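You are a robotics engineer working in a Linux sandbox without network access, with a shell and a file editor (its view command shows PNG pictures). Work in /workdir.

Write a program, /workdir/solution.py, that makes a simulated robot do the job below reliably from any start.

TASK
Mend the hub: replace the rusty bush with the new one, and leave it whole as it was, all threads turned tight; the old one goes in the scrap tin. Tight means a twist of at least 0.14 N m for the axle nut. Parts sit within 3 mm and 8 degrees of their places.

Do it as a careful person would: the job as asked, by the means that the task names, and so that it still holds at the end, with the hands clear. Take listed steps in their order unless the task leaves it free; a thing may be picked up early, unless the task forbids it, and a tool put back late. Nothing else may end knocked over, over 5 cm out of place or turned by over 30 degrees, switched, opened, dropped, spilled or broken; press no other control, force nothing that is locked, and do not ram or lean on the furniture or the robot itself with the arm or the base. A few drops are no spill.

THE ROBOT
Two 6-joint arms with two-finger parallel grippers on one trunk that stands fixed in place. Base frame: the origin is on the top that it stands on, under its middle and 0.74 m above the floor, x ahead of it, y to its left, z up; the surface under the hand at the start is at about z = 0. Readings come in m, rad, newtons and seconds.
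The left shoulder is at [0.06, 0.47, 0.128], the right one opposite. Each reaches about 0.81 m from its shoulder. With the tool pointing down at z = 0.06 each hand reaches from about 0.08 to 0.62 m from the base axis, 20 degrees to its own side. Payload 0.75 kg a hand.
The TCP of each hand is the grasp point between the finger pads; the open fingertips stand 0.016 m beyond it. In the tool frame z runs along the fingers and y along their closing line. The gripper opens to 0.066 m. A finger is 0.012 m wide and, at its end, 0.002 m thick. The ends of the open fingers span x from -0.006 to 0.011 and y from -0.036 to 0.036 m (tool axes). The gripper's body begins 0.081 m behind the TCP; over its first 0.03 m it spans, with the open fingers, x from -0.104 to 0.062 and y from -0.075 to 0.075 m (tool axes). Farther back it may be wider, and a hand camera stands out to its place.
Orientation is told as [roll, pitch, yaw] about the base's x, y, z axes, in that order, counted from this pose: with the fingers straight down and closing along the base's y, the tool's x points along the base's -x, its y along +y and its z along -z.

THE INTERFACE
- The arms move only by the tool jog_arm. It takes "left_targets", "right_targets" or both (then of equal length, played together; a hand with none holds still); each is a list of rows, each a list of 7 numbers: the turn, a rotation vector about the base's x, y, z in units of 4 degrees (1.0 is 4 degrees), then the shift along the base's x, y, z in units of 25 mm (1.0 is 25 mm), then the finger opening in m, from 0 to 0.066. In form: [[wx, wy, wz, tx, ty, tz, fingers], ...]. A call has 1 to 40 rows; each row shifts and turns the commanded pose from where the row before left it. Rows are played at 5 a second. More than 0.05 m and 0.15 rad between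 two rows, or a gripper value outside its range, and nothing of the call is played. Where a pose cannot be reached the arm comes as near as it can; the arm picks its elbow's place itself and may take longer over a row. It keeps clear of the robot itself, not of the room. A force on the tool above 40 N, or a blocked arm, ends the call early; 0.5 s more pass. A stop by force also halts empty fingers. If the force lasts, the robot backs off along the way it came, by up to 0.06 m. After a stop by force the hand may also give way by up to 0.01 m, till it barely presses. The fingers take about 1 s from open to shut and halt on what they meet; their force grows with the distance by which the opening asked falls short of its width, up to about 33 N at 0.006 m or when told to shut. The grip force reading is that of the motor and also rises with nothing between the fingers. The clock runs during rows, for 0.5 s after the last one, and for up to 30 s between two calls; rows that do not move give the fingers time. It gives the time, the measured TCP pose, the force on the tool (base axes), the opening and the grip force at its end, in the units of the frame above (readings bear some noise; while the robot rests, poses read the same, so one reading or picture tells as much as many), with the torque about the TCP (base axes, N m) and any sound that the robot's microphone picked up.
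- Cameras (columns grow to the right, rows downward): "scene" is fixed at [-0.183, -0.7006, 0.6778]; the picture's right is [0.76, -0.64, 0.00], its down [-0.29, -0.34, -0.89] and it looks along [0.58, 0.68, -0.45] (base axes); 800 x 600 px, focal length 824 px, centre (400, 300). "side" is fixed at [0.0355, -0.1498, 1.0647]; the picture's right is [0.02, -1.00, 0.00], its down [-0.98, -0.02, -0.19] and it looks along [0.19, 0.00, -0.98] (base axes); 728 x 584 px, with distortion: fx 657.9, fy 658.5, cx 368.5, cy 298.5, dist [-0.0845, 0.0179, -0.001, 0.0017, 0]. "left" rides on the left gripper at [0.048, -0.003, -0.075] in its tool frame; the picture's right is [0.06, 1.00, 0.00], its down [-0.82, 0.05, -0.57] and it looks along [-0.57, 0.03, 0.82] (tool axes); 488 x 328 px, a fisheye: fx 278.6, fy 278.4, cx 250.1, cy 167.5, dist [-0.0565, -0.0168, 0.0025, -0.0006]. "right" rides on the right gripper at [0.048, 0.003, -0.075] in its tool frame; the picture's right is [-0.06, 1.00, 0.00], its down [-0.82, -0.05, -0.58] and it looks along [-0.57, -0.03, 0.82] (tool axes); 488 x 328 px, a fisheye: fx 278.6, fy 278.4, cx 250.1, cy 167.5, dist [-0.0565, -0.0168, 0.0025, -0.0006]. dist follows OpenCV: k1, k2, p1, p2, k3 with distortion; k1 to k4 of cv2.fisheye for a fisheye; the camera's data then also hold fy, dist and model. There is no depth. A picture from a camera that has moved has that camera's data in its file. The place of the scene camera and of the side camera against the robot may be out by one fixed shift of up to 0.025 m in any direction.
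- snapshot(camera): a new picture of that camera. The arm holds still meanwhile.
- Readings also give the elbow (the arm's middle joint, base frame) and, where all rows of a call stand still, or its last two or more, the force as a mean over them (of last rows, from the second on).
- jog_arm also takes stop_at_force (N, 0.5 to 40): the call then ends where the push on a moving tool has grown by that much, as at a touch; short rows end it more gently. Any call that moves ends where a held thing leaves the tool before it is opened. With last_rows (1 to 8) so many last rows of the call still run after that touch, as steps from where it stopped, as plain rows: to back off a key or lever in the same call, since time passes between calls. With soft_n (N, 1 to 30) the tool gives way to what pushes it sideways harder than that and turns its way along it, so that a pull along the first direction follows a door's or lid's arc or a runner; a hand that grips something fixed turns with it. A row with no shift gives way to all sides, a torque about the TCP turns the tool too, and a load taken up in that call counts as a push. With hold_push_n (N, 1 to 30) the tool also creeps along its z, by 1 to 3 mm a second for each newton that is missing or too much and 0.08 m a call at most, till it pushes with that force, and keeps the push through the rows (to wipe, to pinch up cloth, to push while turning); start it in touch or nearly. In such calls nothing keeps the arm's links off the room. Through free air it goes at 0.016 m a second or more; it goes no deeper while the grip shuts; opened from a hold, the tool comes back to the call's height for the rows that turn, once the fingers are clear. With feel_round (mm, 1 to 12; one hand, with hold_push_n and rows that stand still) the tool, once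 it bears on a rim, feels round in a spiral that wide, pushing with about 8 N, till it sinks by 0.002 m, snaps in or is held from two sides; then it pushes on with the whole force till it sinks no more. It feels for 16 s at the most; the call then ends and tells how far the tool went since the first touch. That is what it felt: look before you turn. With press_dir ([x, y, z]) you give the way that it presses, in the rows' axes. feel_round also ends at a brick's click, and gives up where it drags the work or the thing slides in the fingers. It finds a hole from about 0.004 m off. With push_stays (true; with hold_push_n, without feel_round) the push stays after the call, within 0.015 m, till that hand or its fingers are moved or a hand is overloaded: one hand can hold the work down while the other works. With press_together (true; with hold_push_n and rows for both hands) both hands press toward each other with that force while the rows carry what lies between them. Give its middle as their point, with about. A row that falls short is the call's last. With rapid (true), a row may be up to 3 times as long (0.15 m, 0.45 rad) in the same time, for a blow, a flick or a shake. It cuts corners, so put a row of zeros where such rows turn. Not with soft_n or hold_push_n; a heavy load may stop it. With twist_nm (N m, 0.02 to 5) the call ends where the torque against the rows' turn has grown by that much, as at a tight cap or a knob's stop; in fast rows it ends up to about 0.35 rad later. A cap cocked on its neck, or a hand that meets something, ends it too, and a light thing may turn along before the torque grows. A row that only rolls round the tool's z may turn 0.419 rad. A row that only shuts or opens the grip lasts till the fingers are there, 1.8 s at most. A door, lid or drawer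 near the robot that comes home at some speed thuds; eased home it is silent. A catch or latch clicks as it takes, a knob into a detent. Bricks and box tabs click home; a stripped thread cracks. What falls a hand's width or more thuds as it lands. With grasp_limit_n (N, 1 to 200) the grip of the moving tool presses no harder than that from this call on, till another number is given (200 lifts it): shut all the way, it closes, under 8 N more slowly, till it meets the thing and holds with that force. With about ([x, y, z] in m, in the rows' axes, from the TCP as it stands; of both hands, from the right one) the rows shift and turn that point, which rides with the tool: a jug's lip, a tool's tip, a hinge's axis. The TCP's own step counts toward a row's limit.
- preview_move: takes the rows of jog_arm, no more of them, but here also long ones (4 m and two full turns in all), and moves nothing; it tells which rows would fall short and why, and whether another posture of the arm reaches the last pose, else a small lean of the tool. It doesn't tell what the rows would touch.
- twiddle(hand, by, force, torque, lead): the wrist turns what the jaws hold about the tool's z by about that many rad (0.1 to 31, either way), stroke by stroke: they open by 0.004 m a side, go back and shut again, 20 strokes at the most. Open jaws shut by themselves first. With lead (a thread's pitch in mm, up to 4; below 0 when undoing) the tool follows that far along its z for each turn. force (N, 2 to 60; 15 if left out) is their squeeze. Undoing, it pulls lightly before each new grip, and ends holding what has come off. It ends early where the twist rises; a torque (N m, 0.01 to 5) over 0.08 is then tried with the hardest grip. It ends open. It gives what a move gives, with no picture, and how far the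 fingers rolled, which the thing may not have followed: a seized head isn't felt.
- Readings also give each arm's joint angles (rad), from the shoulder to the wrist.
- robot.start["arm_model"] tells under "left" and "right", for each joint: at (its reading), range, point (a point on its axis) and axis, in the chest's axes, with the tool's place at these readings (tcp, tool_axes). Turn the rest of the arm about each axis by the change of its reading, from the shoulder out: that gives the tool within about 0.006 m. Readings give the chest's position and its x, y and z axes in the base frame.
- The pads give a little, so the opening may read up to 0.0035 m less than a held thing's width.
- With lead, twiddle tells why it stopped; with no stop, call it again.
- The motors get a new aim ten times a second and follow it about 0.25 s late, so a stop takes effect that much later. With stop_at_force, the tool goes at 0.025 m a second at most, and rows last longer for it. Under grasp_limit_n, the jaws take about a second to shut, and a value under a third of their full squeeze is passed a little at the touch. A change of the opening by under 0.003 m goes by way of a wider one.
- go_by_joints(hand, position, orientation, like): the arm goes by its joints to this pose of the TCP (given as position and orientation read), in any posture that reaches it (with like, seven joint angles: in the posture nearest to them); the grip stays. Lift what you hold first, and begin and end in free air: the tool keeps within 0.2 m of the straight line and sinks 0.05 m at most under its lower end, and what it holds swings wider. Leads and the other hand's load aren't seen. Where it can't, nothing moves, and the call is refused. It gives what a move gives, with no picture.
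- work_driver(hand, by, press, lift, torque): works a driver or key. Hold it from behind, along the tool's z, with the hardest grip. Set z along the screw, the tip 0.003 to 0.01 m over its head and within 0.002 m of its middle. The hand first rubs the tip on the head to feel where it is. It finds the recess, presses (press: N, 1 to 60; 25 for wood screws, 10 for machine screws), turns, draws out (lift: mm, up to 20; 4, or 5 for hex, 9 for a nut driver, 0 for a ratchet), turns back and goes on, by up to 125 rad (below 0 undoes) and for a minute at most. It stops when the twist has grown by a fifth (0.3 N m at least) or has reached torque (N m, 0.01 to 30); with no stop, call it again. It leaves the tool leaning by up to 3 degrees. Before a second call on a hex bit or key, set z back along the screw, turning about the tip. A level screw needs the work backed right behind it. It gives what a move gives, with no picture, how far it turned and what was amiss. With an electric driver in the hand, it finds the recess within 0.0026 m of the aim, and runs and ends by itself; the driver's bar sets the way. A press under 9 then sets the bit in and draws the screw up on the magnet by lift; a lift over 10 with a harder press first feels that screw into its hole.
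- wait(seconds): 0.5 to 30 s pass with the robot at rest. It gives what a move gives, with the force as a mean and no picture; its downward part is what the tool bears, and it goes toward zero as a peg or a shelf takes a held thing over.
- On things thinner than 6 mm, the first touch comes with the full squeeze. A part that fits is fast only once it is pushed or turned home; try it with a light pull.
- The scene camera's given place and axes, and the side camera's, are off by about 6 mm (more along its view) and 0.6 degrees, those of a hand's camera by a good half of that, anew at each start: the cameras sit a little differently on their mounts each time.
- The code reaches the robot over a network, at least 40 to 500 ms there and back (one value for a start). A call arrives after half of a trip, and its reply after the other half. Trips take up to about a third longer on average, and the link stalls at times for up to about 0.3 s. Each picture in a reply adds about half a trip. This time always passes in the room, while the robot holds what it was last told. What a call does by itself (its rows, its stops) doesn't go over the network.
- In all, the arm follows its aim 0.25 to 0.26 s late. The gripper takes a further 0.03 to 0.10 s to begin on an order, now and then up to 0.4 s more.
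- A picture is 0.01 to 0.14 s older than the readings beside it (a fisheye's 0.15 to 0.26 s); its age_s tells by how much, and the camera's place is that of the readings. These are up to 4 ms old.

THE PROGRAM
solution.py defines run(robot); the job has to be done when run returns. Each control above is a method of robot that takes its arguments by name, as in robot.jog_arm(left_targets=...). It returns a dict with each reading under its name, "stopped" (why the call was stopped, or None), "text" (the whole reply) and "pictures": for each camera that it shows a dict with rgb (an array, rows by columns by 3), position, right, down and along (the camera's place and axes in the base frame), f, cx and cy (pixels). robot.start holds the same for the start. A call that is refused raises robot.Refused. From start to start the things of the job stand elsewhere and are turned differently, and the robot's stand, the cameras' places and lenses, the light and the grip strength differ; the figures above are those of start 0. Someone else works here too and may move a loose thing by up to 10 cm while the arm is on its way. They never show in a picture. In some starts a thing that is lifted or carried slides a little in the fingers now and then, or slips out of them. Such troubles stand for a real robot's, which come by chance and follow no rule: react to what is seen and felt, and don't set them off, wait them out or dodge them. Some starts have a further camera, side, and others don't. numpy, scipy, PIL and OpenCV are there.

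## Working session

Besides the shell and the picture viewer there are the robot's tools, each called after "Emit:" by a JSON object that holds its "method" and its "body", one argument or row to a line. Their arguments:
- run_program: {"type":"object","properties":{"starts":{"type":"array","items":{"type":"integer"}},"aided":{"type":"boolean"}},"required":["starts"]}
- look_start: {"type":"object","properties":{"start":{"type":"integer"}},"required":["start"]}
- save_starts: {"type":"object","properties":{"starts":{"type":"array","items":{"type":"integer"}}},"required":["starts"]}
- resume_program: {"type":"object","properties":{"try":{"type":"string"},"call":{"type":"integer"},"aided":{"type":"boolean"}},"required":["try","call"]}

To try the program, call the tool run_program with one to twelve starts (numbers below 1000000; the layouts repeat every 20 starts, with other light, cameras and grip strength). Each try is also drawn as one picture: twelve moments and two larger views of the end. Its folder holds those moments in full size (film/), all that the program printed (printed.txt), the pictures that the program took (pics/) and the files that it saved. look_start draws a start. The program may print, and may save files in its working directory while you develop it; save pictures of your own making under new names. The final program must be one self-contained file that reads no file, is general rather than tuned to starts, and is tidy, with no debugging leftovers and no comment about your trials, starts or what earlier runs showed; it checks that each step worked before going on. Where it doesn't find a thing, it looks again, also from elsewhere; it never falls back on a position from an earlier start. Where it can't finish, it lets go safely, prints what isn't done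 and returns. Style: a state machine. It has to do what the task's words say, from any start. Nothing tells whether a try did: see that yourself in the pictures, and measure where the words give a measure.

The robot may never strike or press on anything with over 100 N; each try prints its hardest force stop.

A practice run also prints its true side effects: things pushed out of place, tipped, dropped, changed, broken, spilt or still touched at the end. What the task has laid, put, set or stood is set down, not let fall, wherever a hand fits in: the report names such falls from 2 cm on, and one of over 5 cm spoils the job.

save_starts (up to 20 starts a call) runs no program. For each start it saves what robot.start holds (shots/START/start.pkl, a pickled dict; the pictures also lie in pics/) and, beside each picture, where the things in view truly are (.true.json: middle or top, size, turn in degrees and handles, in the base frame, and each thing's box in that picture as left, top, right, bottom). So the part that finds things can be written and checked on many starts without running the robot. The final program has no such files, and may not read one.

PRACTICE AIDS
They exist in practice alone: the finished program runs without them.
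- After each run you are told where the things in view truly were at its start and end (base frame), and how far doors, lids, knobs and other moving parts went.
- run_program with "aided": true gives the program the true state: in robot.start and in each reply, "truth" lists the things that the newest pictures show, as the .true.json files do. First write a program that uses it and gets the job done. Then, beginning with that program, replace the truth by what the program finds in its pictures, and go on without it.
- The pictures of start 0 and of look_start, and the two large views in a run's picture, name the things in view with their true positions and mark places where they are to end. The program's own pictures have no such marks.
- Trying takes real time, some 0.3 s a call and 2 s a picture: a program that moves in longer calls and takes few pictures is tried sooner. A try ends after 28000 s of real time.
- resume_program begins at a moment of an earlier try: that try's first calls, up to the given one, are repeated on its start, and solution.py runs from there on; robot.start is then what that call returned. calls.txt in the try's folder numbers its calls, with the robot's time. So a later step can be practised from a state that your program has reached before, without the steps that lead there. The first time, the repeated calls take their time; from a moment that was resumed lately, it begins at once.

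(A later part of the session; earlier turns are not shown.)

Emit:
{"method": "run_program", "body": {
  "starts": [106,113,108,104,105,109,111,112,115,117,119,120]
}}

```text
start 106: the program ran to its end; ended at 874 s after 450 calls; force stops 1, the hardest at 40 N; side effects: none; picture: runs/038_start106/film.png
truly, at the start (base frame, m): rear wheel hub middle [0.3, 0.013, 0.083], turned -82.0 degrees; bush middle [0.285, 0.267, 0.024], turned -51.0 degrees; gold sprocket middle [0.3, 0.013, 0.105], turned -82.0 degrees; axle spacer middle [0.3, 0.013, 0.132], turned -82.0 degrees; axle nut middle [0.3, 0.013, 0.144], turned -82.0 degrees; tin top [0.176, 0.196, 0.013], turned -7.0 degrees; scrap tin middle [0.175, 0.196, 0.023], turned -7.0 degrees; grey job board middle [0.338, 0.031, 0.01], turned -89.0 degrees; rear hub leaflet middle [0.592, 0.03, 0.133], turned -90.0 degrees; orange t-shirt middle [0.458, 0.447, 0.044], its own corners (two of the hem, then the upper outer ends) [[0.552, 0.455, 0.003], [0.448, 0.429, 0.002], [0.539, 0.576, 0.012], [0.527, 0.388, 0.001]], the middle of its top edge [0.348, 0.479, 0.005], 12% lying open
truly, at the end (base frame, m): rear wheel hub middle [0.3, 0.013, 0.083], turned -82.0 degrees; bush middle [0.27, 0.036, 0.09], turned -72.0 degrees; gold sprocket middle [0.3, 0.013, 0.105], turned -82.0 degrees; axle spacer middle [0.3, 0.013, 0.132], turned -85.0 degrees; axle nut middle [0.3, 0.013, 0.144], turned -85.0 degrees; rusty bush middle [0.141, 0.185, 0.021], turned -93.0 degrees; tin top [0.151, 0.186, 0.01], turned 1.0 degrees; brake pad carton middle [0.285, -0.48, 0.011], turned -90.0 degrees; orange t-shirt middle [0.458, 0.447, 0.044], its own corners (two of the hem, then the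 upper outer ends) [[0.552, 0.455, 0.003], [0.448, 0.429, 0.002], [0.539, 0.576, 0.012], [0.527, 0.388, 0.001]], the middle of its top edge [0.348, 0.479, 0.005], 12% lying open; spark plug carton middle [0.215, -0.48, 0.012], turned -90.0 degrees; fork seal carton middle [0.368, -0.48, 0.01], turned -90.0 degrees; green flat box left back ear middle [0.264, -0.59, 0.002], turned to 0.0 degrees (shut 90.0, open 0.0); green flat box left lid wing middle [0.368, -0.6, 0.002], turned to 0.0 degrees (shut 90.0, open 0.0); green flat box left side middle [0.158, -0.589, 0.002], turned to 0.0 degrees (shut 90.0, open 0.0); scrap tin middle [0.149, 0.186, 0.021], turned 1.0 degrees; green flat box left front ear middle [0.051, -0.589, 0.002], turned to -0.0 degrees (shut 90.0, open 0.0)
truly, parts that move: green flat box left back ear turns from 90 (shut) to 0 (open) degrees: 0 at the start, 0 to 0 on the way, 0 at the end; green flat box left lid wing turns from 90 (shut) to 0 (open) degrees: 0 at the start, 0 to 0 on the way, 0 at the end; green flat box left side turns from 90 (shut) to 0 (open) degrees: 0 at the start, 0 to 0 on the way, 0 at the end; green flat box left front ear turns from 90 (shut) to 0 (open) degrees: -0 at the start, -0 to -0 on the way, -0 at the end; green flat box back wall turns from 90 (shut) to 0 (open) degrees: -0 at the start, -0 to -0 on the way, -0 at the end; green flat box lid turns from 90 (shut) to 0 (open) degrees: 0 at the start, 0 to 0 on the way, 0 at the end

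start 113: the program ran to its end; ended at 954 s after 464 calls; force stops 0; side effects: none; picture: runs/038_start113/film.png
truly, at the start (base frame, m): rear wheel hub middle [0.321, 0.059, 0.083], turned -94.0 degrees; bush middle [0.256, 0.188, 0.024], turned 72.0 degrees; gold sprocket middle [0.321, 0.059, 0.105], turned -94.0 degrees; axle spacer middle [0.321, 0.059, 0.132], turned -94.0 degrees; axle nut middle [0.321, 0.059, 0.144], turned -94.0 degrees; tin top [0.349, 0.226, 0.016], turned 104.0 degrees; scrap tin middle [0.349, 0.226, 0.027], turned 104.0 degrees; brake pad carton middle [0.285, -0.48, 0.011], turned -90.0 degrees; fork seal carton middle [0.368, -0.48, 0.01], turned -90.0 degrees; spark plug carton middle [0.215, -0.48, 0.012], turned -90.0 degrees; orange t-shirt middle [0.458, 0.447, 0.044], its own corners (two of the hem, then the upper outer ends) [[0.552, 0.455, 0.003], [0.448, 0.429, 0.002], [0.539, 0.576, 0.012], [0.527, 0.388, 0.001]], the middle of its top edge [0.348, 0.479, 0.005], 12% lying open; green flat box left back ear middle [0.264, -0.59, 0.002], turned to 0.0 degrees (shut 90.0, open 0.0); green flat box left lid wing middle [0.368, -0.6, 0.002], turned to 0.0 degrees (shut 90.0, open 0.0); green flat box left side middle [0.158, -0.589, 0.002], turned to 0.0 degrees (shut 90.0, open 0.0); grey job board middle [0.345, 0.027, 0.01], turned -89.0 degrees; green flat box back wall middle [0.264, -0.71, 0.002], turned to -0.0 degrees (shut 90.0, open 0.0)
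truly, at the end (base frame, m): rear wheel hub middle [0.321, 0.058, 0.083], turned -94.0 degrees; bush middle [0.297, 0.086, 0.09], turned 78.0 degrees; gold sprocket middle [0.322, 0.059, 0.105], turned -94.0 degrees; axle spacer middle [0.322, 0.058, 0.132], turned -92.0 degrees; axle nut middle [0.321, 0.058, 0.144], turned 114.0 degrees; rusty bush middle [0.355, 0.221, 0.028], turned -80.0 degrees; tin top [0.35, 0.225, 0.016], turned 104.0 degrees; brake pad carton middle [0.285, -0.48, 0.011], turned -90.0 degrees; spark plug carton middle [0.215, -0.48, 0.012], turned -90.0 degrees; orange t-shirt middle [0.458, 0.447, 0.044], its own corners (two of the hem, then the upper outer ends) [[0.552, 0.455, 0.003], [0.448, 0.429, 0.002], [0.539, 0.576, 0.012], [0.527, 0.388, 0.001]], the middle of its top edge [0.348, 0.479, 0.005], 12% lying open; fork seal carton middle [0.368, -0.48, 0.01], turned -90.0 degrees; scrap tin middle [0.35, 0.225, 0.027], turned 104.0 degrees; green flat box left back ear middle [0.264, -0.59, 0.002], turned to 0.0 degrees (shut 90.0, open 0.0); green flat box left side middle [0.158, -0.589, 0.002], turned to 0.0 degrees (shut 90.0, open 0.0); green flat box left lid wing middle [0.368, -0.6, 0.002], turned to 0.0 degrees (shut 90.0, open 0.0); green flat box left front ear middle [0.051, -0.589, 0.002], turned to -0.0 degrees (shut 90.0, open 0.0)
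truly, parts that move: green flat box left back ear turns from 90 (shut) to 0 (open) degrees: 0 at the start, 0 to 0 on the way, 0 at the end; green flat box left lid wing turns from 90 (shut) to 0 (open) degrees: 0 at the start, 0 to 0 on the way, 0 at the end; green flat box left side turns from 90 (shut) to 0 (open) degrees: 0 at the start, 0 to 0 on the way, 0 at the end; green flat box back wall turns from 90 (shut) to 0 (open) degrees: -0 at the start, -0 to -0 on the way, -0 at the end; green flat box lid turns from 90 (shut) to 0 (open) degrees: 0 at the start, 0 to 0 on the way, 0 at the end; green flat box left front ear turns from 90 (shut) to 0 (open) degrees: -0 at the start, -0 to -0 on the way, -0 at the end
[241] fit_sprocket: the sprocket slipped out
[256] fit_sprocket: the sprocket is held the wrong way for its seat

start 108: the program ran to its end; ended at 841 s after 429 calls; force stops 0; side effects: none; picture: runs/038_start108/film.png
truly, at the start (base frame, m): rear wheel hub middle [0.355, -0.09, 0.083], turned -122.0 degrees; bush middle [0.174, 0.105, 0.012], turned -157.0 degrees; gold sprocket middle [0.355, -0.09, 0.105], turned -122.0 degrees; axle spacer middle [0.355, -0.09, 0.132], turned -122.0 degrees; axle nut middle [0.355, -0.09, 0.144], turned -122.0 degrees; tin top [0.381, 0.196, 0.016], turned -91.0 degrees; grey job board middle [0.347, 0.012, 0.01], turned -91.0 degrees; scrap tin middle [0.381, 0.196, 0.027], turned -91.0 degrees; rear hub leaflet middle [0.61, 0.053, 0.133], turned -91.0 degrees
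truly, at the end (base frame, m): rear wheel hub middle [0.355, -0.09, 0.083], turned -122.0 degrees; bush middle [0.363, -0.126, 0.09], turned -122.0 degrees; bush middle [0.391, -0.081, 0.09], turned -122.0 degrees; bush middle [0.346, -0.054, 0.09], turned -151.0 degrees; bush middle [0.318, -0.098, 0.09], turned -122.0 degrees; gold sprocket middle [0.354, -0.09, 0.105], turned -122.0 degrees; axle spacer middle [0.354, -0.089, 0.132], turned -120.0 degrees; axle nut middle [0.355, -0.09, 0.144], turned 78.0 degrees; rusty bush middle [0.384, 0.191, 0.028], turned -99.0 degrees; tin top [0.381, 0.196, 0.016], turned -91.0 degrees; brake pad carton middle [0.285, -0.48, 0.011], turned -90.0 degrees; spark plug carton middle [0.215, -0.48, 0.012], turned -90.0 degrees; fork seal carton middle [0.368, -0.48, 0.01], turned -90.0 degrees; orange t-shirt middle [0.458, 0.448, 0.044], its own corners (two of the hem, then the upper outer ends) [[0.552, 0.456, 0.003], [0.448, 0.429, 0.002], [0.539, 0.576, 0.012], [0.527, 0.388, 0.001]], the middle of its top edge [0.348, 0.479, 0.005], 12% lying open; green flat box left back ear middle [0.264, -0.589, 0.002], turned to 0.0 degrees (shut 90.0, open 0.0); scrap tin middle [0.381, 0.196, 0.027], turned -91.0 degrees
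truly, parts that move: green flat box left back ear turns from 90 (shut) to 0 (open) degrees: 0 at the start, 0 to 0 on the way, 0 at the end; green flat box left lid wing turns from 90 (shut) to 0 (open) degrees: 0 at the start, 0 to 0 on the way, 0 at the end; green flat box left side turns from 90 (shut) to 0 (open) degrees: 0 at the start, 0 to 0 on the way, 0 at the end; green flat box back wall turns from 90 (shut) to 0 (open) degrees: -0 at the start, -0 to -0 on the way, -0 at the end; green flat box lid turns from 90 (shut) to 0 (open) degrees: 0 at the start, 0 to 0 on the way, 0 at the end; green flat box left front ear turns from 90 (shut) to 0 (open) degrees: -0 at the start, -0 to -0 on the way, -0 at the end

start 104: the program ran to its end; ended at 956 s after 466 calls; force stops 0; side effects: none; picture: runs/038_start104/film.png
truly, at the start (base frame, m): rear wheel hub middle [0.354, 0.014, 0.083], turned -99.0 degrees; bush middle [0.172, 0.112, 0.012], turned -66.0 degrees; gold sprocket middle [0.354, 0.014, 0.105], turned -99.0 degrees; axle spacer middle [0.354, 0.014, 0.132], turned -99.0 degrees; axle nut middle [0.354, 0.014, 0.144], turned -99.0 degrees; tin top [0.32, 0.168, 0.016], turned -7.0 degrees; scrap tin middle [0.32, 0.168, 0.027], turned -7.0 degrees; brake pad carton middle [0.285, -0.48, 0.011], turned -90.0 degrees; fork seal carton middle [0.368, -0.48, 0.01], turned -90.0 degrees; spark plug carton middle [0.215, -0.48, 0.012], turned -90.0 degrees; grey job board middle [0.33, 0.045, 0.01], turned -90.0 degrees; green flat box left back ear middle [0.264, -0.59, 0.002], turned to 0.0 degrees (shut 90.0, open 0.0); green flat box left lid wing middle [0.368, -0.6, 0.002], turned to 0.0 degrees (shut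 90.0, open 0.0); green flat box left side middle [0.158, -0.589, 0.002], turned to 0.0 degrees (shut 90.0, open 0.0); green flat box back wall middle [0.264, -0.71, 0.002], turned to -0.0 degrees (shut 90.0, open 0.0); green flat box lid middle [0.365, -0.71, 0.002], turned to 0.0 degrees (shut 90.0, open 0.0)
truly, at the end (base frame, m): rear wheel hub middle [0.354, 0.014, 0.083], turned -99.0 degrees; bush middle [0.332, 0.043, 0.09], turned -58.0 degrees; gold sprocket middle [0.355, 0.014, 0.105], turned -98.0 degrees; axle spacer middle [0.354, 0.014, 0.132], turned -105.0 degrees; axle nut middle [0.354, 0.014, 0.144], turned 89.0 degrees; rusty bush middle [0.314, 0.167, 0.028], turned -86.0 degrees; tin top [0.32, 0.168, 0.016], turned -7.0 degrees; brake pad carton middle [0.285, -0.48, 0.011], turned -90.0 degrees; spark plug carton middle [0.215, -0.48, 0.012], turned -90.0 degrees; fork seal carton middle [0.368, -0.48, 0.01], turned -90.0 degrees; orange t-shirt middle [0.458, 0.447, 0.044], its own corners (two of the hem, then the upper outer ends) [[0.552, 0.455, 0.003], [0.448, 0.429, 0.002], [0.539, 0.576, 0.012], [0.527, 0.388, 0.001]], the middle of its top edge [0.348, 0.479, 0.005], 12% lying open; green flat box left back ear middle [0.264, -0.59, 0.002], turned to 0.0 degrees (shut 90.0, open 0.0); green flat box left lid wing middle [0.368, -0.6, 0.002], turned to 0.0 degrees (shut 90.0, open 0.0); green flat box left side middle [0.158, -0.589, 0.002], turned to 0.0 degrees (shut 90.0, open 0.0); scrap tin middle [0.32, 0.168, 0.027], turned -7.0 degrees; green flat box left front ear middle [0.051, -0.589, 0.002], turned to -0.0 degrees (shut 90.0, open 0.0)
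truly, parts that move: green flat box left back ear turns from 90 (shut) to 0 (open) degrees: 0 at the start, 0 to 0 on the way, 0 at the end; green flat box left lid wing turns from 90 (shut) to 0 (open) degrees: 0 at the start, 0 to 0 on the way, 0 at the end; green flat box left side turns from 90 (shut) to 0 (open) degrees: 0 at the start, 0 to 0 on the way, 0 at the end; green flat box back wall turns from 90 (shut) to 0 (open) degrees: -0 at the start, -0 to -0 on the way, -0 at the end; green flat box lid turns from 90 (shut) to 0 (open) degrees: 0 at the start, 0 to 0 on the way, 0 at the end; green flat box left front ear turns from 90 (shut) to 0 (open) degrees: -0 at the start, -0 to -0 on the way, -0 at the end

start 105: the program ran to its end; ended at 869 s after 444 calls; force stops 0; side effects: none; picture: runs/038_start105/film.png
truly, at the start (base frame, m): rear wheel hub middle [0.341, -0.02, 0.083], turned -75.0 degrees; bush middle [0.211, -0.053, 0.024], turned -110.0 degrees; gold sprocket middle [0.341, -0.02, 0.105], turned -75.0 degrees; axle spacer middle [0.341, -0.02, 0.132], turned -75.0 degrees; axle nut middle [0.341, -0.02, 0.144], turned -75.0 degrees; tin top [0.368, 0.2, 0.016], turned -88.0 degrees; scrap tin middle [0.368, 0.2, 0.027], turned -88.0 degrees; grey job board middle [0.343, 0.015, 0.01], turned -88.0 degrees; rear hub leaflet middle [0.607, 0.046, 0.133], turned -92.0 degrees
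truly, at the end (base frame, m): rear wheel hub middle [0.341, -0.02, 0.083], turned -75.0 degrees; bush middle [0.309, -0.002, 0.09], turned -64.0 degrees; bush middle [0.323, -0.052, 0.09], turned -75.0 degrees; gold sprocket middle [0.342, -0.02, 0.105], turned -74.0 degrees; axle spacer middle [0.341, -0.02, 0.132], turned 157.0 degrees; axle nut middle [0.341, -0.02, 0.144], turned -174.0 degrees; rusty bush middle [0.368, 0.197, 0.028], turned -61.0 degrees; tin top [0.368, 0.2, 0.016], turned -88.0 degrees; brake pad carton middle [0.285, -0.48, 0.011], turned -90.0 degrees; spark plug carton middle [0.215, -0.48, 0.012], turned -90.0 degrees; orange t-shirt middle [0.458, 0.448, 0.044], its own corners (two of the hem, then the upper outer ends) [[0.552, 0.456, 0.003], [0.448, 0.429, 0.002], [0.539, 0.576, 0.012], [0.527, 0.388, 0.001]], the middle of its top edge [0.348, 0.479, 0.005], 12% lying open; fork seal carton middle [0.368, -0.48, 0.01], turned -90.0 degrees; green flat box left back ear middle [0.264, -0.589, 0.002], turned to 0.0 degrees (shut 90.0, open 0.0); scrap tin middle [0.368, 0.2, 0.027], turned -88.0 degrees; green flat box left side middle [0.159, -0.589, 0.002], turned to 0.0 degrees (shut 90.0, open 0.0); green flat box left lid wing middle [0.368, -0.599, 0.002], turned to 0.0 degrees (shut 90.0, open 0.0)
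truly, parts that move: green flat box left back ear turns from 90 (shut) to 0 (open) degrees: 0 at the start, 0 to 0 on the way, 0 at the end; green flat box left lid wing turns from 90 (shut) to 0 (open) degrees: 0 at the start, 0 to 0 on the way, 0 at the end; green flat box left side turns from 90 (shut) to 0 (open) degrees: 0 at the start, 0 to 0 on the way, 0 at the end; green flat box back wall turns from 90 (shut) to 0 (open) degrees: -0 at the start, -0 to -0 on the way, -0 at the end; green flat box lid turns from 90 (shut) to 0 (open) degrees: 0 at the start, 0 to 0 on the way, 0 at the end; green flat box lid flap turns from 90 (shut) to 0 (open) degrees: 0 at the start, 0 to 0 on the way, 0 at the end

start 109: the program ran to its end; ended at 1634 s after 587 calls; force stops 0; side effects: rh worn was dropped, not set down; picture: runs/038_start109/film.png
truly, at the start (base frame, m): rear wheel hub middle [0.316, -0.028, 0.083], turned -112.0 degrees; bush middle [0.215, 0.121, 0.024], turned -57.0 degrees; gold sprocket middle [0.316, -0.028, 0.105], turned -112.0 degrees; axle spacer middle [0.316, -0.028, 0.132], turned -112.0 degrees; axle nut middle [0.316, -0.028, 0.144], turned -112.0 degrees; tin top [0.372, 0.189, 0.016], turned -93.0 degrees; scrap tin middle [0.372, 0.189, 0.027], turned -93.0 degrees; grey job board middle [0.332, 0.006, 0.01], turned -93.0 degrees; rear hub leaflet middle [0.611, 0.03, 0.133], turned -89.0 degrees
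truly, at the end (base frame, m): rear wheel hub middle [0.316, -0.028, 0.083], turned -112.0 degrees; bush middle [0.33, -0.062, 0.09], turned -112.0 degrees; bush middle [0.35, -0.013, 0.09], turned -112.0 degrees; bush middle [0.215, 0.121, 0.024], turned -57.0 degrees; bush middle [0.281, -0.042, 0.09], turned -112.0 degrees; gold sprocket middle [0.347, -0.223, 0.033], turned -131.0 degrees; axle spacer middle [0.35, -0.396, 0.007], turned -162.0 degrees; axle nut middle [0.298, -0.337, 0.006], turned 87.0 degrees; tin top [0.372, 0.189, 0.016], turned -93.0 degrees; brake pad carton middle [0.285, -0.48, 0.011], turned -90.0 degrees; spark plug carton middle [0.215, -0.48, 0.012], turned -90.0 degrees; fork seal carton middle [0.368, -0.48, 0.01], turned -90.0 degrees; orange t-shirt middle [0.466, 0.452, 0.041], its own corners (two of the hem, then the upper outer ends) [[0.552, 0.456, 0.002], [0.447, 0.429, 0.002], [0.537, 0.577, 0.012], [0.527, 0.388, 0.001]], the middle of its top edge [0.348, 0.48, 0.004], 12% lying open; green flat box left back ear middle [0.264, -0.589, 0.002], turned to 0.0 degrees (shut 90.0, open 0.0); scrap tin middle [0.372, 0.189, 0.027], turned -93.0 degrees; green flat box left lid wing middle [0.368, -0.599, 0.002], turned to 0.0 degrees (shut 90.0, open 0.0)
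truly, parts that move: green flat box left back ear turns from 90 (shut) to 0 (open) degrees: 0 at the start, 0 to 0 on the way, 0 at the end; green flat box left lid wing turns from 90 (shut) to 0 (open) degrees: 0 at the start, 0 to 0 on the way, 0 at the end; green flat box left side turns from 90 (shut) to 0 (open) degrees: 0 at the start, 0 to 0 on the way, 0 at the end; green flat box back wall turns from 90 (shut) to 0 (open) degrees: -0 at the start, -0 to -0 on the way, -0 at the end; green flat box lid turns from 90 (shut) to 0 (open) degrees: 0 at the start, 0 to 0 on the way, 0 at the end; green flat box lid flap turns from 90 (shut) to 0 (open) degrees: 0 at the start, 0 to 0 on the way, 0 at the end
[192] scrap_rusty_bush: the rusty bush slipped out
[255] scrap_rusty_bush: the rusty bush is nowhere to be seen
[322] scrap_rusty_bush: the rusty bush is nowhere to be seen
[393] scrap_rusty_bush: the rusty bush is nowhere to be seen
[456] scrap_rusty_bush: no arm can take the lying rusty bush
[520] scrap_rusty_bush: the rusty bush is nowhere to be seen
[585] scrap_rusty_bush: the rusty bush is nowhere to be seen
The hub is not mended: the step "scrap rusty bush" and those after it are not done.

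start 111: the program ran to its end; ended at 946 s after 450 calls; force stops 0; side effects: none; picture: runs/038_start111/film.png
truly, at the start (base frame, m): rear wheel hub middle [0.337, 0.005, 0.083], turned -94.0 degrees; bush middle [0.214, 0.14, 0.024], turned -87.0 degrees; gold sprocket middle [0.337, 0.005, 0.105], turned -94.0 degrees; axle spacer middle [0.337, 0.005, 0.132], turned -94.0 degrees; axle nut middle [0.337, 0.005, 0.144], turned -94.0 degrees; tin top [0.287, 0.269, 0.016], turned 1.0 degrees; scrap tin middle [0.287, 0.269, 0.027], turned 1.0 degrees; brake pad carton middle [0.285, -0.48, 0.011], turned -90.0 degrees; fork seal carton middle [0.368, -0.48, 0.01], turned -90.0 degrees; spark plug carton middle [0.215, -0.48, 0.012], turned -90.0 degrees; green flat box left back ear middle [0.264, -0.59, 0.002], turned to 0.0 degrees (shut 90.0, open 0.0); grey job board middle [0.328, 0.026, 0.01], turned -91.0 degrees; green flat box left lid wing middle [0.368, -0.6, 0.002], turned to 0.0 degrees (shut 90.0, open 0.0); green flat box left side middle [0.158, -0.589, 0.002], turned to 0.0 degrees (shut 90.0, open 0.0); orange t-shirt middle [0.458, 0.447, 0.044], its own corners (two of the hem, then the upper outer ends) [[0.552, 0.455, 0.003], [0.448, 0.429, 0.002], [0.539, 0.576, 0.012], [0.527, 0.388, 0.001]], the middle of its top edge [0.348, 0.479, 0.005], 12% lying open; green flat box back wall middle [0.264, -0.71, 0.002], turned to -0.0 degrees (shut 90.0, open 0.0)
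truly, at the end (base frame, m): rear wheel hub middle [0.338, 0.005, 0.083], turned -94.0 degrees; bush middle [0.313, 0.033, 0.09], turned -82.0 degrees; gold sprocket middle [0.338, 0.005, 0.105], turned -95.0 degrees; axle spacer middle [0.337, 0.005, 0.132], turned 20.0 degrees; axle nut middle [0.338, 0.005, 0.144], turned 146.0 degrees; rusty bush middle [0.286, 0.266, 0.028], turned -79.0 degrees; tin top [0.287, 0.269, 0.016], turned 1.0 degrees; brake pad carton middle [0.285, -0.48, 0.011], turned -90.0 degrees; spark plug carton middle [0.215, -0.48, 0.012], turned -90.0 degrees; scrap tin middle [0.287, 0.269, 0.027], turned 1.0 degrees; fork seal carton middle [0.368, -0.48, 0.01], turned -90.0 degrees; orange t-shirt middle [0.458, 0.447, 0.044], its own corners (two of the hem, then the upper outer ends) [[0.552, 0.455, 0.003], [0.448, 0.429, 0.002], [0.539, 0.576, 0.012], [0.527, 0.388, 0.001]], the middle of its top edge [0.348, 0.479, 0.005], 12% lying open; green flat box left back ear middle [0.264, -0.59, 0.002], turned to 0.0 degrees (shut 90.0, open 0.0); green flat box left side middle [0.158, -0.589, 0.002], turned to 0.0 degrees (shut 90.0, open 0.0); green flat box left lid wing middle [0.368, -0.6, 0.002], turned to 0.0 degrees (shut 90.0, open 0.0); green flat box left front ear middle [0.051, -0.589, 0.002], turned to -0.0 degrees (shut 90.0, open 0.0)
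truly, parts that move: green flat box left back ear turns from 90 (shut) to 0 (open) degrees: 0 at the start, 0 to 0 on the way, 0 at the end; green flat box left lid wing turns from 90 (shut) to 0 (open) degrees: 0 at the start, 0 to 0 on the way, 0 at the end; green flat box left side turns from 90 (shut) to 0 (open) degrees: 0 at the start, 0 to 0 on the way, 0 at the end; green flat box back wall turns from 90 (shut) to 0 (open) degrees: -0 at the start, -0 to -0 on the way, -0 at the end; green flat box lid turns from 90 (shut) to 0 (open) degrees: 0 at the start, 0 to 0 on the way, 0 at the end; green flat box left front ear turns from 90 (shut) to 0 (open) degrees: -0 at the start, -0 to -0 on the way, -0 at the end
[296] fit_spacer: the spacer is no longer where it was

start 112: the program ran to its end; ended at 964 s after 457 calls; force stops 0; side effects: none; picture: runs/038_start112/film.png
truly, at the start (base frame, m): rear wheel hub middle [0.36, 0.05, 0.083], turned -96.0 degrees; bush middle [0.383, 0.022, 0.09], turned -96.0 degrees; bush middle [0.243, -0.029, 0.024], turned 34.0 degrees; bush middle [0.331, 0.027, 0.09], turned -96.0 degrees; gold sprocket middle [0.36, 0.05, 0.105], turned -96.0 degrees; axle spacer middle [0.36, 0.05, 0.132], turned -96.0 degrees; axle nut middle [0.36, 0.05, 0.144], turned -96.0 degrees; tin top [0.372, 0.198, 0.016], turned -92.0 degrees; scrap tin middle [0.372, 0.198, 0.027], turned -92.0 degrees; brake pad carton middle [0.285, -0.48, 0.011], turned -90.0 degrees; fork seal carton middle [0.368, -0.48, 0.01], turned -90.0 degrees; spark plug carton middle [0.215, -0.48, 0.012], turned -90.0 degrees; green flat box left back ear middle [0.264, -0.59, 0.002], turned to 0.0 degrees (shut 90.0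, open 0.0); grey job board middle [0.334, 0.014, 0.01], turned -92.0 degrees; green flat box left lid wing middle [0.368, -0.6, 0.002], turned to 0.0 degrees (shut 90.0, open 0.0); green flat box left side middle [0.158, -0.589, 0.002], turned to 0.0 degrees (shut 90.0, open 0.0)
truly, at the end (base frame, m): rear wheel hub middle [0.36, 0.05, 0.083], turned -96.0 degrees; bush middle [0.384, 0.021, 0.09], turned -96.0 degrees; bush middle [0.337, 0.078, 0.09], turned 46.0 degrees; bush middle [0.332, 0.026, 0.09], turned -96.0 degrees; gold sprocket middle [0.361, 0.049, 0.105], turned -96.0 degrees; axle spacer middle [0.36, 0.05, 0.132], turned -95.0 degrees; axle nut middle [0.36, 0.05, 0.144], turned 104.0 degrees; rusty bush middle [0.37, 0.195, 0.028], turned -78.0 degrees; tin top [0.373, 0.197, 0.016], turned -92.0 degrees; brake pad carton middle [0.285, -0.48, 0.011], turned -90.0 degrees; spark plug carton middle [0.215, -0.48, 0.012], turned -90.0 degrees; fork seal carton middle [0.368, -0.48, 0.01], turned -90.0 degrees; orange t-shirt middle [0.459, 0.446, 0.043], its own corners (two of the hem, then the upper outer ends) [[0.552, 0.455, 0.003], [0.448, 0.429, 0.002], [0.537, 0.578, 0.012], [0.527, 0.388, 0.001]], the middle of its top edge [0.348, 0.479, 0.005], 12% lying open; green flat box left back ear middle [0.264, -0.59, 0.002], turned to 0.0 degrees (shut 90.0, open 0.0); scrap tin middle [0.373, 0.197, 0.027], turned -92.0 degrees; green flat box left lid wing middle [0.368, -0.6, 0.002], turned to 0.0 degrees (shut 90.0, open 0.0)
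truly, parts that move: green flat box left back ear turns from 90 (shut) to 0 (open) degrees: 0 at the start, 0 to 0 on the way, 0 at the end; green flat box left lid wing turns from 90 (shut) to 0 (open) degrees: 0 at the start, 0 to 0 on the way, 0 at the end; green flat box left side turns from 90 (shut) to 0 (open) degrees: 0 at the start, 0 to 0 on the way, 0 at the end

start 115: the program ran to its end; ended at 1020 s after 458 calls; force stops 0; side effects: none; picture: runs/038_start115/film.png
truly, at the start (base frame, m): rear wheel hub middle [0.336, 0.05, 0.083], turned -112.0 degrees; bush middle [0.23, 0.174, 0.024], turned -9.0 degrees; gold sprocket middle [0.336, 0.05, 0.105], turned -112.0 degrees; axle spacer middle [0.336, 0.05, 0.132], turned -112.0 degrees; axle nut middle [0.336, 0.05, 0.144], turned -112.0 degrees; tin top [0.351, 0.231, 0.016], turned 176.0 degrees; scrap tin middle [0.351, 0.231, 0.027], turned 176.0 degrees; grey job board middle [0.334, 0.079, 0.01], turned -91.0 degrees; rear hub leaflet middle [0.602, 0.059, 0.133], turned -92.0 degrees; orange t-shirt middle [0.458, 0.498, 0.044], its own corners (two of the hem, then the upper outer ends) [[0.552, 0.506, 0.003], [0.448, 0.479, 0.002], [0.539, 0.626, 0.012], [0.527, 0.438, 0.001]], the middle of its top edge [0.348, 0.529, 0.005], 12% lying open
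truly, at the end (base frame, m): rear wheel hub middle [0.337, 0.05, 0.083], turned -112.0 degrees; bush middle [0.322, 0.084, 0.09], turned -19.0 degrees; gold sprocket middle [0.337, 0.05, 0.104], turned -112.0 degrees; axle spacer middle [0.337, 0.049, 0.132], turned -118.0 degrees; axle nut middle [0.337, 0.05, 0.144], turned 95.0 degrees; rusty bush middle [0.355, 0.23, 0.028], turned -102.0 degrees; tin top [0.352, 0.231, 0.016], turned 176.0 degrees; brake pad carton middle [0.285, -0.43, 0.011], turned -90.0 degrees; spark plug carton middle [0.215, -0.43, 0.012], turned -90.0 degrees; fork seal carton middle [0.368, -0.43, 0.01], turned -90.0 degrees; green flat box left back ear middle [0.264, -0.539, 0.002], turned to 0.0 degrees (shut 90.0, open 0.0); scrap tin middle [0.352, 0.231, 0.027], turned 176.0 degrees; green flat box left lid wing middle [0.368, -0.549, 0.002], turned to 0.0 degrees (shut 90.0, open 0.0); orange t-shirt middle [0.458, 0.498, 0.044], its own corners (two of the hem, then the upper outer ends) [[0.552, 0.506, 0.003], [0.448, 0.479, 0.002], [0.539, 0.626, 0.012], [0.527, 0.438, 0.001]], the middle of its top edge [0.348, 0.529, 0.005], 12% lying open; green flat box left side middle [0.159, -0.539, 0.002], turned to 0.0 degrees (shut 90.0, open 0.0); green flat box back wall middle [0.264, -0.66, 0.002], turned to -0.0 degrees (shut 90.0, open 0.0)
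truly, parts that move: green flat box left back ear turns from 90 (shut) to 0 (open) degrees: 0 at the start, 0 to 0 on the way, 0 at the end; green flat box left lid wing turns from 90 (shut) to 0 (open) degrees: 0 at the start, 0 to 0 on the way, 0 at the end; green flat box left side turns from 90 (shut) to 0 (open) degrees: 0 at the start, 0 to 0 on the way, 0 at the end; green flat box back wall turns from 90 (shut) to 0 (open) degrees: -0 at the start, -0 to -0 on the way, -0 at the end; green flat box lid turns from 90 (shut) to 0 (open) degrees: 0 at the start, 0 to 0 on the way, 0 at the end
[162] take_off_sprocket: the sprocket slipped out
[229] fit_new_bush: the new bush is no longer where it was

start 117: the program ran to its end; ended at 929 s after 444 calls; force stops 0; side effects: none; picture: runs/038_start117/film.png
truly, at the start (base frame, m): rear wheel hub middle [0.311, -0.017, 0.083], turned -82.0 degrees; bush middle [0.359, 0.249, 0.024], turned -12.0 degrees; gold sprocket middle [0.311, -0.017, 0.105], turned -82.0 degrees; axle spacer middle [0.311, -0.017, 0.132], turned -82.0 degrees; axle nut middle [0.311, -0.017, 0.144], turned -82.0 degrees; tin top [0.166, 0.254, 0.011], turned -99.0 degrees; grey job board middle [0.333, 0.077, 0.01], turned -91.0 degrees; scrap tin middle [0.164, 0.254, 0.022], turned -99.0 degrees; rear hub leaflet middle [0.602, 0.153, 0.133], turned -91.0 degrees; orange t-shirt middle [0.458, 0.498, 0.044], its own corners (two of the hem, then the upper outer ends) [[0.552, 0.506, 0.003], [0.448, 0.479, 0.002], [0.539, 0.626, 0.012], [0.527, 0.438, 0.001]], the middle of its top edge [0.348, 0.529, 0.005], 12% lying open
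truly, at the end (base frame, m): rear wheel hub middle [0.312, -0.017, 0.083], turned -82.0 degrees; bush middle [0.341, -0.039, 0.09], turned -82.0 degrees; bush middle [0.334, 0.013, 0.09], turned -82.0 degrees; bush middle [0.282, 0.006, 0.09], turned -37.0 degrees; bush middle [0.289, -0.046, 0.09], turned -82.0 degrees; gold sprocket middle [0.312, -0.016, 0.105], turned -82.0 degrees; axle spacer middle [0.312, -0.016, 0.132], turned -83.0 degrees; axle nut middle [0.312, -0.017, 0.144], turned 147.0 degrees; rusty bush middle [0.154, 0.252, 0.016], turned -92.0 degrees; tin top [0.156, 0.246, 0.004], turned -90.0 degrees; brake pad carton middle [0.285, -0.43, 0.011], turned -90.0 degrees; spark plug carton middle [0.215, -0.43, 0.012], turned -90.0 degrees; fork seal carton middle [0.368, -0.43, 0.01], turned -90.0 degrees; orange t-shirt middle [0.458, 0.498, 0.044], its own corners (two of the hem, then the upper outer ends) [[0.552, 0.506, 0.003], [0.448, 0.479, 0.002], [0.539, 0.626, 0.012], [0.527, 0.438, 0.001]], the middle of its top edge [0.348, 0.529, 0.005], 12% lying open; green flat box left back ear middle [0.264, -0.539, 0.002], turned to 0.0 degrees (shut 90.0, open 0.0); green flat box left lid wing middle [0.368, -0.549, 0.002], turned to 0.0 degrees (shut 90.0, open 0.0)
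truly, parts that move: green flat box left back ear turns from 90 (shut) to 0 (open) degrees: 0 at the start, 0 to 0 on the way, 0 at the end; green flat box left lid wing turns from 90 (shut) to 0 (open) degrees: 0 at the start, 0 to 0 on the way, 0 at the end; green flat box left side turns from 90 (shut) to 0 (open) degrees: 0 at the start, 0 to 0 on the way, 0 at the end; green flat box back wall turns from 90 (shut) to 0 (open) degrees: -0 at the start, -0 to -0 on the way, -0 at the end; green flat box lid turns from 90 (shut) to 0 (open) degrees: 0 at the start, 0 to 0 on the way, 0 at the end

start 119: the program ran to its end; ended at 1046 s after 482 calls; force stops 0; side effects: none; picture: runs/038_start119/film.png
truly, at the start (base frame, m): rear wheel hub middle [0.377, 0.003, 0.083], turned -87.0 degrees; bush middle [0.211, 0.061, 0.024], turned 149.0 degrees; gold sprocket middle [0.377, 0.003, 0.105], turned -87.0 degrees; axle spacer middle [0.377, 0.003, 0.132], turned -87.0 degrees; axle nut middle [0.377, 0.003, 0.144], turned -87.0 degrees; tin top [0.362, 0.212, 0.016], turned -169.0 degrees; scrap tin middle [0.362, 0.212, 0.027], turned -169.0 degrees; grey job board middle [0.331, 0.053, 0.01], turned -91.0 degrees; rear hub leaflet middle [0.612, 0.029, 0.133], turned -90.0 degrees
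truly, at the end (base frame, m): rear wheel hub middle [0.377, 0.003, 0.083], turned -87.0 degrees; bush middle [0.35, 0.028, 0.09], turned 162.0 degrees; gold sprocket middle [0.377, 0.003, 0.105], turned -87.0 degrees; axle spacer middle [0.378, 0.003, 0.132], turned -86.0 degrees; axle nut middle [0.377, 0.003, 0.144], turned -110.0 degrees; rusty bush middle [0.364, 0.21, 0.028], turned -69.0 degrees; tin top [0.362, 0.211, 0.016], turned -169.0 degrees; brake pad carton middle [0.285, -0.48, 0.011], turned -90.0 degrees; spark plug carton middle [0.215, -0.48, 0.012], turned -90.0 degrees; orange t-shirt middle [0.458, 0.447, 0.044], its own corners (two of the hem, then the upper outer ends) [[0.552, 0.455, 0.003], [0.448, 0.429, 0.002], [0.539, 0.576, 0.012], [0.527, 0.388, 0.001]], the middle of its top edge [0.348, 0.479, 0.005], 12% lying open; fork seal carton middle [0.368, -0.48, 0.01], turned -90.0 degrees; scrap tin middle [0.362, 0.211, 0.027], turned -169.0 degrees; green flat box left back ear middle [0.264, -0.59, 0.002], turned to 0.0 degrees (shut 90.0, open 0.0); green flat box left lid wing middle [0.368, -0.6, 0.002], turned to 0.0 degrees (shut 90.0, open 0.0); green flat box left side middle [0.158, -0.589, 0.002], turned to 0.0 degrees (shut 90.0, open 0.0); green flat box left front ear middle [0.051, -0.589, 0.002], turned to -0.0 degrees (shut 90.0, open 0.0)
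truly, parts that move: green flat box left back ear turns from 90 (shut) to 0 (open) degrees: 0 at the start, 0 to 0 on the way, 0 at the end; green flat box left lid wing turns from 90 (shut) to 0 (open) degrees: 0 at the start, 0 to 0 on the way, 0 at the end; green flat box left side turns from 90 (shut) to 0 (open) degrees: 0 at the start, 0 to 0 on the way, 0 at the end; green flat box back wall turns from 90 (shut) to 0 (open) degrees: -0 at the start, -0 to -0 on the way, -0 at the end; green flat box lid turns from 90 (shut) to 0 (open) degrees: 0 at the start, 0 to 0 on the way, 0 at the end; green flat box lid flap turns from 90 (shut) to 0 (open) degrees: 0 at the start, 0 to 0 on the way, 0 at the end; green flat box left front ear turns from 90 (shut) to 0 (open) degrees: -0 at the start, -0 to -0 on the way, -0 at the end
[139] take_off_spacer: the hub does not show as it should

start 120: the program ran to its end; ended at 845 s after 427 calls; force stops 0; side effects: none; picture: runs/038_start120/film.png
truly, at the start (base frame, m): rear wheel hub middle [0.348, 0.057, 0.083], turned -115.0 degrees; bush middle [0.216, 0.268, 0.024], turned 24.0 degrees; gold sprocket middle [0.348, 0.057, 0.105], turned -115.0 degrees; axle spacer middle [0.348, 0.057, 0.132], turned -115.0 degrees; axle nut middle [0.348, 0.057, 0.144], turned -115.0 degrees; tin top [0.179, 0.095, 0.013], turned 112.0 degrees; grey job board middle [0.33, 0.045, 0.01], turned -90.0 degrees; scrap tin middle [0.178, 0.095, 0.024], turned 112.0 degrees; rear hub leaflet middle [0.596, 0.018, 0.133], turned -92.0 degrees; orange t-shirt middle [0.458, 0.447, 0.044], its own corners (two of the hem, then the upper outer ends) [[0.552, 0.455, 0.003], [0.448, 0.429, 0.002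], [0.539, 0.576, 0.012], [0.527, 0.388, 0.001]], the middle of its top edge [0.348, 0.479, 0.005], 12% lying open
truly, at the end (base frame, m): rear wheel hub middle [0.348, 0.057, 0.083], turned -115.0 degrees; bush middle [0.335, 0.092, 0.09], turned 20.0 degrees; gold sprocket middle [0.348, 0.057, 0.105], turned -115.0 degrees; axle spacer middle [0.348, 0.056, 0.132], turned -120.0 degrees; axle nut middle [0.348, 0.057, 0.144], turned 133.0 degrees; rusty bush middle [0.149, 0.113, 0.016], turned -143.0 degrees; tin top [0.152, 0.116, 0.004], turned 90.0 degrees; brake pad carton middle [0.285, -0.48, 0.011], turned -90.0 degrees; spark plug carton middle [0.215, -0.48, 0.012], turned -90.0 degrees; fork seal carton middle [0.368, -0.48, 0.01], turned -90.0 degrees; orange t-shirt middle [0.458, 0.447, 0.044], its own corners (two of the hem, then the upper outer ends) [[0.552, 0.455, 0.003], [0.448, 0.429, 0.002], [0.539, 0.576, 0.012], [0.527, 0.388, 0.001]], the middle of its top edge [0.348, 0.479, 0.005], 12% lying open; green flat box left back ear middle [0.264, -0.59, 0.002], turned to 0.0 degrees (shut 90.0, open 0.0); green flat box left lid wing middle [0.368, -0.6, 0.002], turned to 0.0 degrees (shut 90.0, open 0.0); green flat box left side middle [0.158, -0.589, 0.002], turned to 0.0 degrees (shut 90.0, open 0.0); green flat box left front ear middle [0.051, -0.589, 0.002], turned to -0.0 degrees (shut 90.0, open 0.0); green flat box back wall middle [0.264, -0.71, 0.002], turned to -0.0 degrees (shut 90.0, open 0.0)
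truly, parts that move: green flat box left back ear turns from 90 (shut) to 0 (open) degrees: 0 at the start, 0 to 0 on the way, 0 at the end; green flat box left lid wing turns from 90 (shut) to 0 (open) degrees: 0 at the start, 0 to 0 on the way, 0 at the end; green flat box left side turns from 90 (shut) to 0 (open) degrees: 0 at the start, 0 to 0 on the way, 0 at the end; green flat box left front ear turns from 90 (shut) to 0 (open) degrees: -0 at the start, -0 to -0 on the way, -0 at the end; green flat box back wall turns from 90 (shut) to 0 (open) degrees: -0 at the start, -0 to -0 on the way, -0 at the end
```

```bash
cd /workdir; awk '/scrap_rusty_bush at call/{n++} n>=1' runs/038_start109/trace.txt | cut -c1-200 | sed -n '12,60p'; grep -n "recognise rusty" runs/038_start109/trace.txt | awk '$5>0.55' | head -20
```

```text
187 381 l [298.   -3.8 110.3] [  0.1  -0.1 -60.9] F [-2  1  0] Tz 0.02 gap 46.1    
188 383 l [297.8  -3.9 110.4] [  0.1  -0.1 -60.9] F [-1  1  0] Tz -0.01 gap 24.9    
189 384 l [297.5  -3.8 117.3] [  0.1   0.1 -60.9] F [-2  5 -4] Tz 0.0 gap 24.9    
   # lift 3.2 [-1.9, 5.2, -3.6]
190 387 l [297.1  -4.4 136.2] [  0.1   0.2 -61.1] F [  6 -14   2] Tz -0.01 gap 24.9    
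   # lift 5.2 [5.7, -14.3, 2.3]
191 snap40 l
   # in hand rusty bush 0.67 [0.1 0.  0. ] [-0. -0. -0.]
192 390 l [308.1  22.3 155.8] [  0.2   0.4 -57.9] F [-5  9 -4] Tz -0.02 gap 0.1  stopped in row 11 (left hand): the held thing left the tool; the commanded pose is now the {'stopped in row 11 (left ha
   # scrap_rusty_bush: the rusty bush slipped out
193 392 l [307.7  22.  157.3] [  0.1   0.4 -58.1] F [-5 11 -3] Tz 0.02 gap 15.8    
194 394 l [307.3  21.7 180.5] [  0.1   0.9 -58.3] F [-2  5 -4] Tz 0.04 gap 15.8    
   # ===== scrap_rusty_bush at call 194
195 398 l [332.9 217.9 174.3] [ -0.3   0.8 -43.2] F [ 0  0 -3] Tz 0.03 gap 65.8    
196 snap41 l
   # tin [0.3677 0.1815 0.04  ] 90
   # brown 0
197 404 l [306.8  24.8 121.6] [ -0.2  10.1 -61. ] F [-5  9 -2] Tz 0.0 gap 65.8    
198 snap42 l
   # recognise rusty bush 0.42 [-3.3 -6.9 10.6] [-0.1 -0.   0. ]
199 411 l [280.7 398.  250.7] [ 0.2 -0.  -0.2] F [ 4 -1  2] Tz -0.04 gap 65.8    
200 418 r [311.5 -46.1 195.6] [ 0.1 -0.7 59.9] F [3 5 4] Tz 0.0 gap 66.3    
201 snap43 r
   # hub 0.88 [-0.4 -0.9  2.3] [ 0.3 -0.2 -0.2]
   # scan [ 0.31 -0.03  0.11] [(array([ 0.321, -0.07 ,  0.114]), 0.6), (array([ 0.343, -0.024,  0.107]), 0.5), (array([ 0.278, -0.053,  0.107]), 0.77), (array([ 0.305, -0.033,  0.111]), 0.56), (array(
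202 426 r [ 278.5 -400.1  252.2] [ 0.3 -0.5 -0. ] F [-1  0  1] Tz 0.02 gap 66.3    
203 432 l [287.3  61.3 160.7] [ -0.1   0.2 -60.9] F [-1 -1  0] Tz -0.03 gap 65.8    
204 snap44 l
   # scan [0.31 0.02 0.01] [(array([ 0.283, -0.126,  0.034]), 0.58), (array([ 0.383, -0.084,  0.034]), 0.63), (array([ 0.309, -0.032,  0.031]), 0.38), (array([ 0.379, -0.068,  0.026]), 0.4), (array([ 
205 439 l [281.6 399.8 249.8] [-0.1 -0.3 -0.1] F [ 4 -2  1] Tz -0.01 gap 65.8    
206 445 r [ 374.  -105.   142.8] [ 0.1  0.5 50. ] F [ 1  0 -1] Tz 0.05 gap 66.3    
207 snap45 r
   # recognise rusty bush 0.23 [ 2.2 19.  -6.5] [0. 0. 0.]
208 449 r [ 281.5 -140.1  119.2] [ 0.2  0.9 57. ] F [ 6  9 -1] Tz 0.03 gap 66.3    
209 snap46 r
   # recognise rusty bush 0.25 [-3.6 20.   8.5] [ 0.1  0.  -0. ]
210 455 r [ 279.1 -399.9  253.2] [ 0.3 -0.9  0. ] F [ 0 -1  2] Tz 0.03 gap 66.3    
211 461 l [338.3  41.1 164.1] [  0.1  -0.3 -57.3] F [-6 10 -2] Tz -0.02 gap 65.8    
212 snap47 l
   # scan [0.36 0.   0.01] [(array([ 0.36 , -0.069,  0.033]), 0.5), (array([ 0.335, -0.149,  0.025]), 0.56), (array([ 0.292, -0.019,  0.038]), 0.47), (array([ 0.335, -0.116,  0.035]), 0.36), (array([ 
213 469 l [280.7 398.8 249.1] [-0.  -0.1 -0.2] F [ 4 -2  2] Tz -0.01 gap 65.8    
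214 474 r [ 330.5 -164.9  114.8] [ 0.2  0.2 49.3] F [1 1 1] Tz -0.02 gap 66.3    
215 snap48 r
   # recognise rusty bush 0.4 [ -1.  -18.1   5.4] [-0.  0. -0.]
216 478 r [ 351.3 -147.6  113.3] [  0.3 -19.5  71.6] F [ 2  1 -3] Tz -0.12 gap 66.3    
217 snap49 r
   # recognise rusty bush 0.31 [-4.8 18.4  8.1] [ 0.1 -0.  27.5]
218 485 r [ 279.4 -400.2  250.7] [ 0.4 -0.7  0.2] F [-1  0  0] Tz -0.02 gap 66.3    
219 490 l [331.5 176.5 160.5] [  0.1   0.3 -47.6] F [ 3 -3  1] Tz 0.01 gap 65.8    
282:   # recognise rusty bush 0.42 [-3.3 -6.9 10.6] [-0.1 -0.   0. ]
295:   # recognise rusty bush 0.23 [ 2.2 19.  -6.5] [0. 0. 0.]
298:   # recognise rusty bush 0.25 [-3.6 20.   8.5] [ 0.1  0.  -0. ]
306:   # recognise rusty bush 0.4 [ -1.  -18.1   5.4] [-0.  0. -0.]
309:   # recognise rusty bush 0.31 [-4.8 18.4  8.1] [ 0.1 -0.  27.5]
325:   # recognise rusty bush 0.33 [-11.3 -12.4   6. ] [ 0. -0.  0.]
328:   # recognise rusty bush 0.21 [-9.9 -5.   7.4] [-0. -0.  0.]
349:   # recognise rusty bush 0.58 [-11.   -6.2   3.8] [-0. -0.  0.]
352:   # recognise rusty bush 0.48 [-8.3  5.1  3.6] [ -0.    0.1 -20.4]
361:   # recognise rusty bush 0.56 [-2.9  5.3  0.2] [-0.1 -0.   0. ]
364:   # recognise rusty bush 0.52 [ 0.7  2.9 -9.9] [-0.1  0.   0. ]
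375:   # recognise rusty bush 0.5 [-8.3 -8.2  9.8] [-0.1 -0.  -0. ]
388:   # recognise rusty bush 0.21 [-0.3  5.7  5.5] [-0.  0. -0.]
391:   # recognise rusty bush 0.21 [-7.9 11.4  6.4] [ 0. -0. -0.]
399:   # recognise rusty bush 0.25 [ 4.2 13.4  5.7] [-0. -0.  0.]
402:   # recognise rusty bush 0.43 [ 8.9 14.9 -8.4] [-0.  -0.4 21.7]
413:   # recognise rusty bush 0.47 [-5.  21.2  6.7] [0.  0.  6.4]
420:   # recognise rusty bush 0.42 [-5.1 -3.8  2.5] [-0. -0.  0.]
426:   # recognise rusty bush 0.41 [ 4.4 -6.   5.6] [  0.1   0.2 -28.4]
447:   # recognise rusty bush 0.5 [-12.4  -6.5   6.5] [-0. -0.  0.]
```

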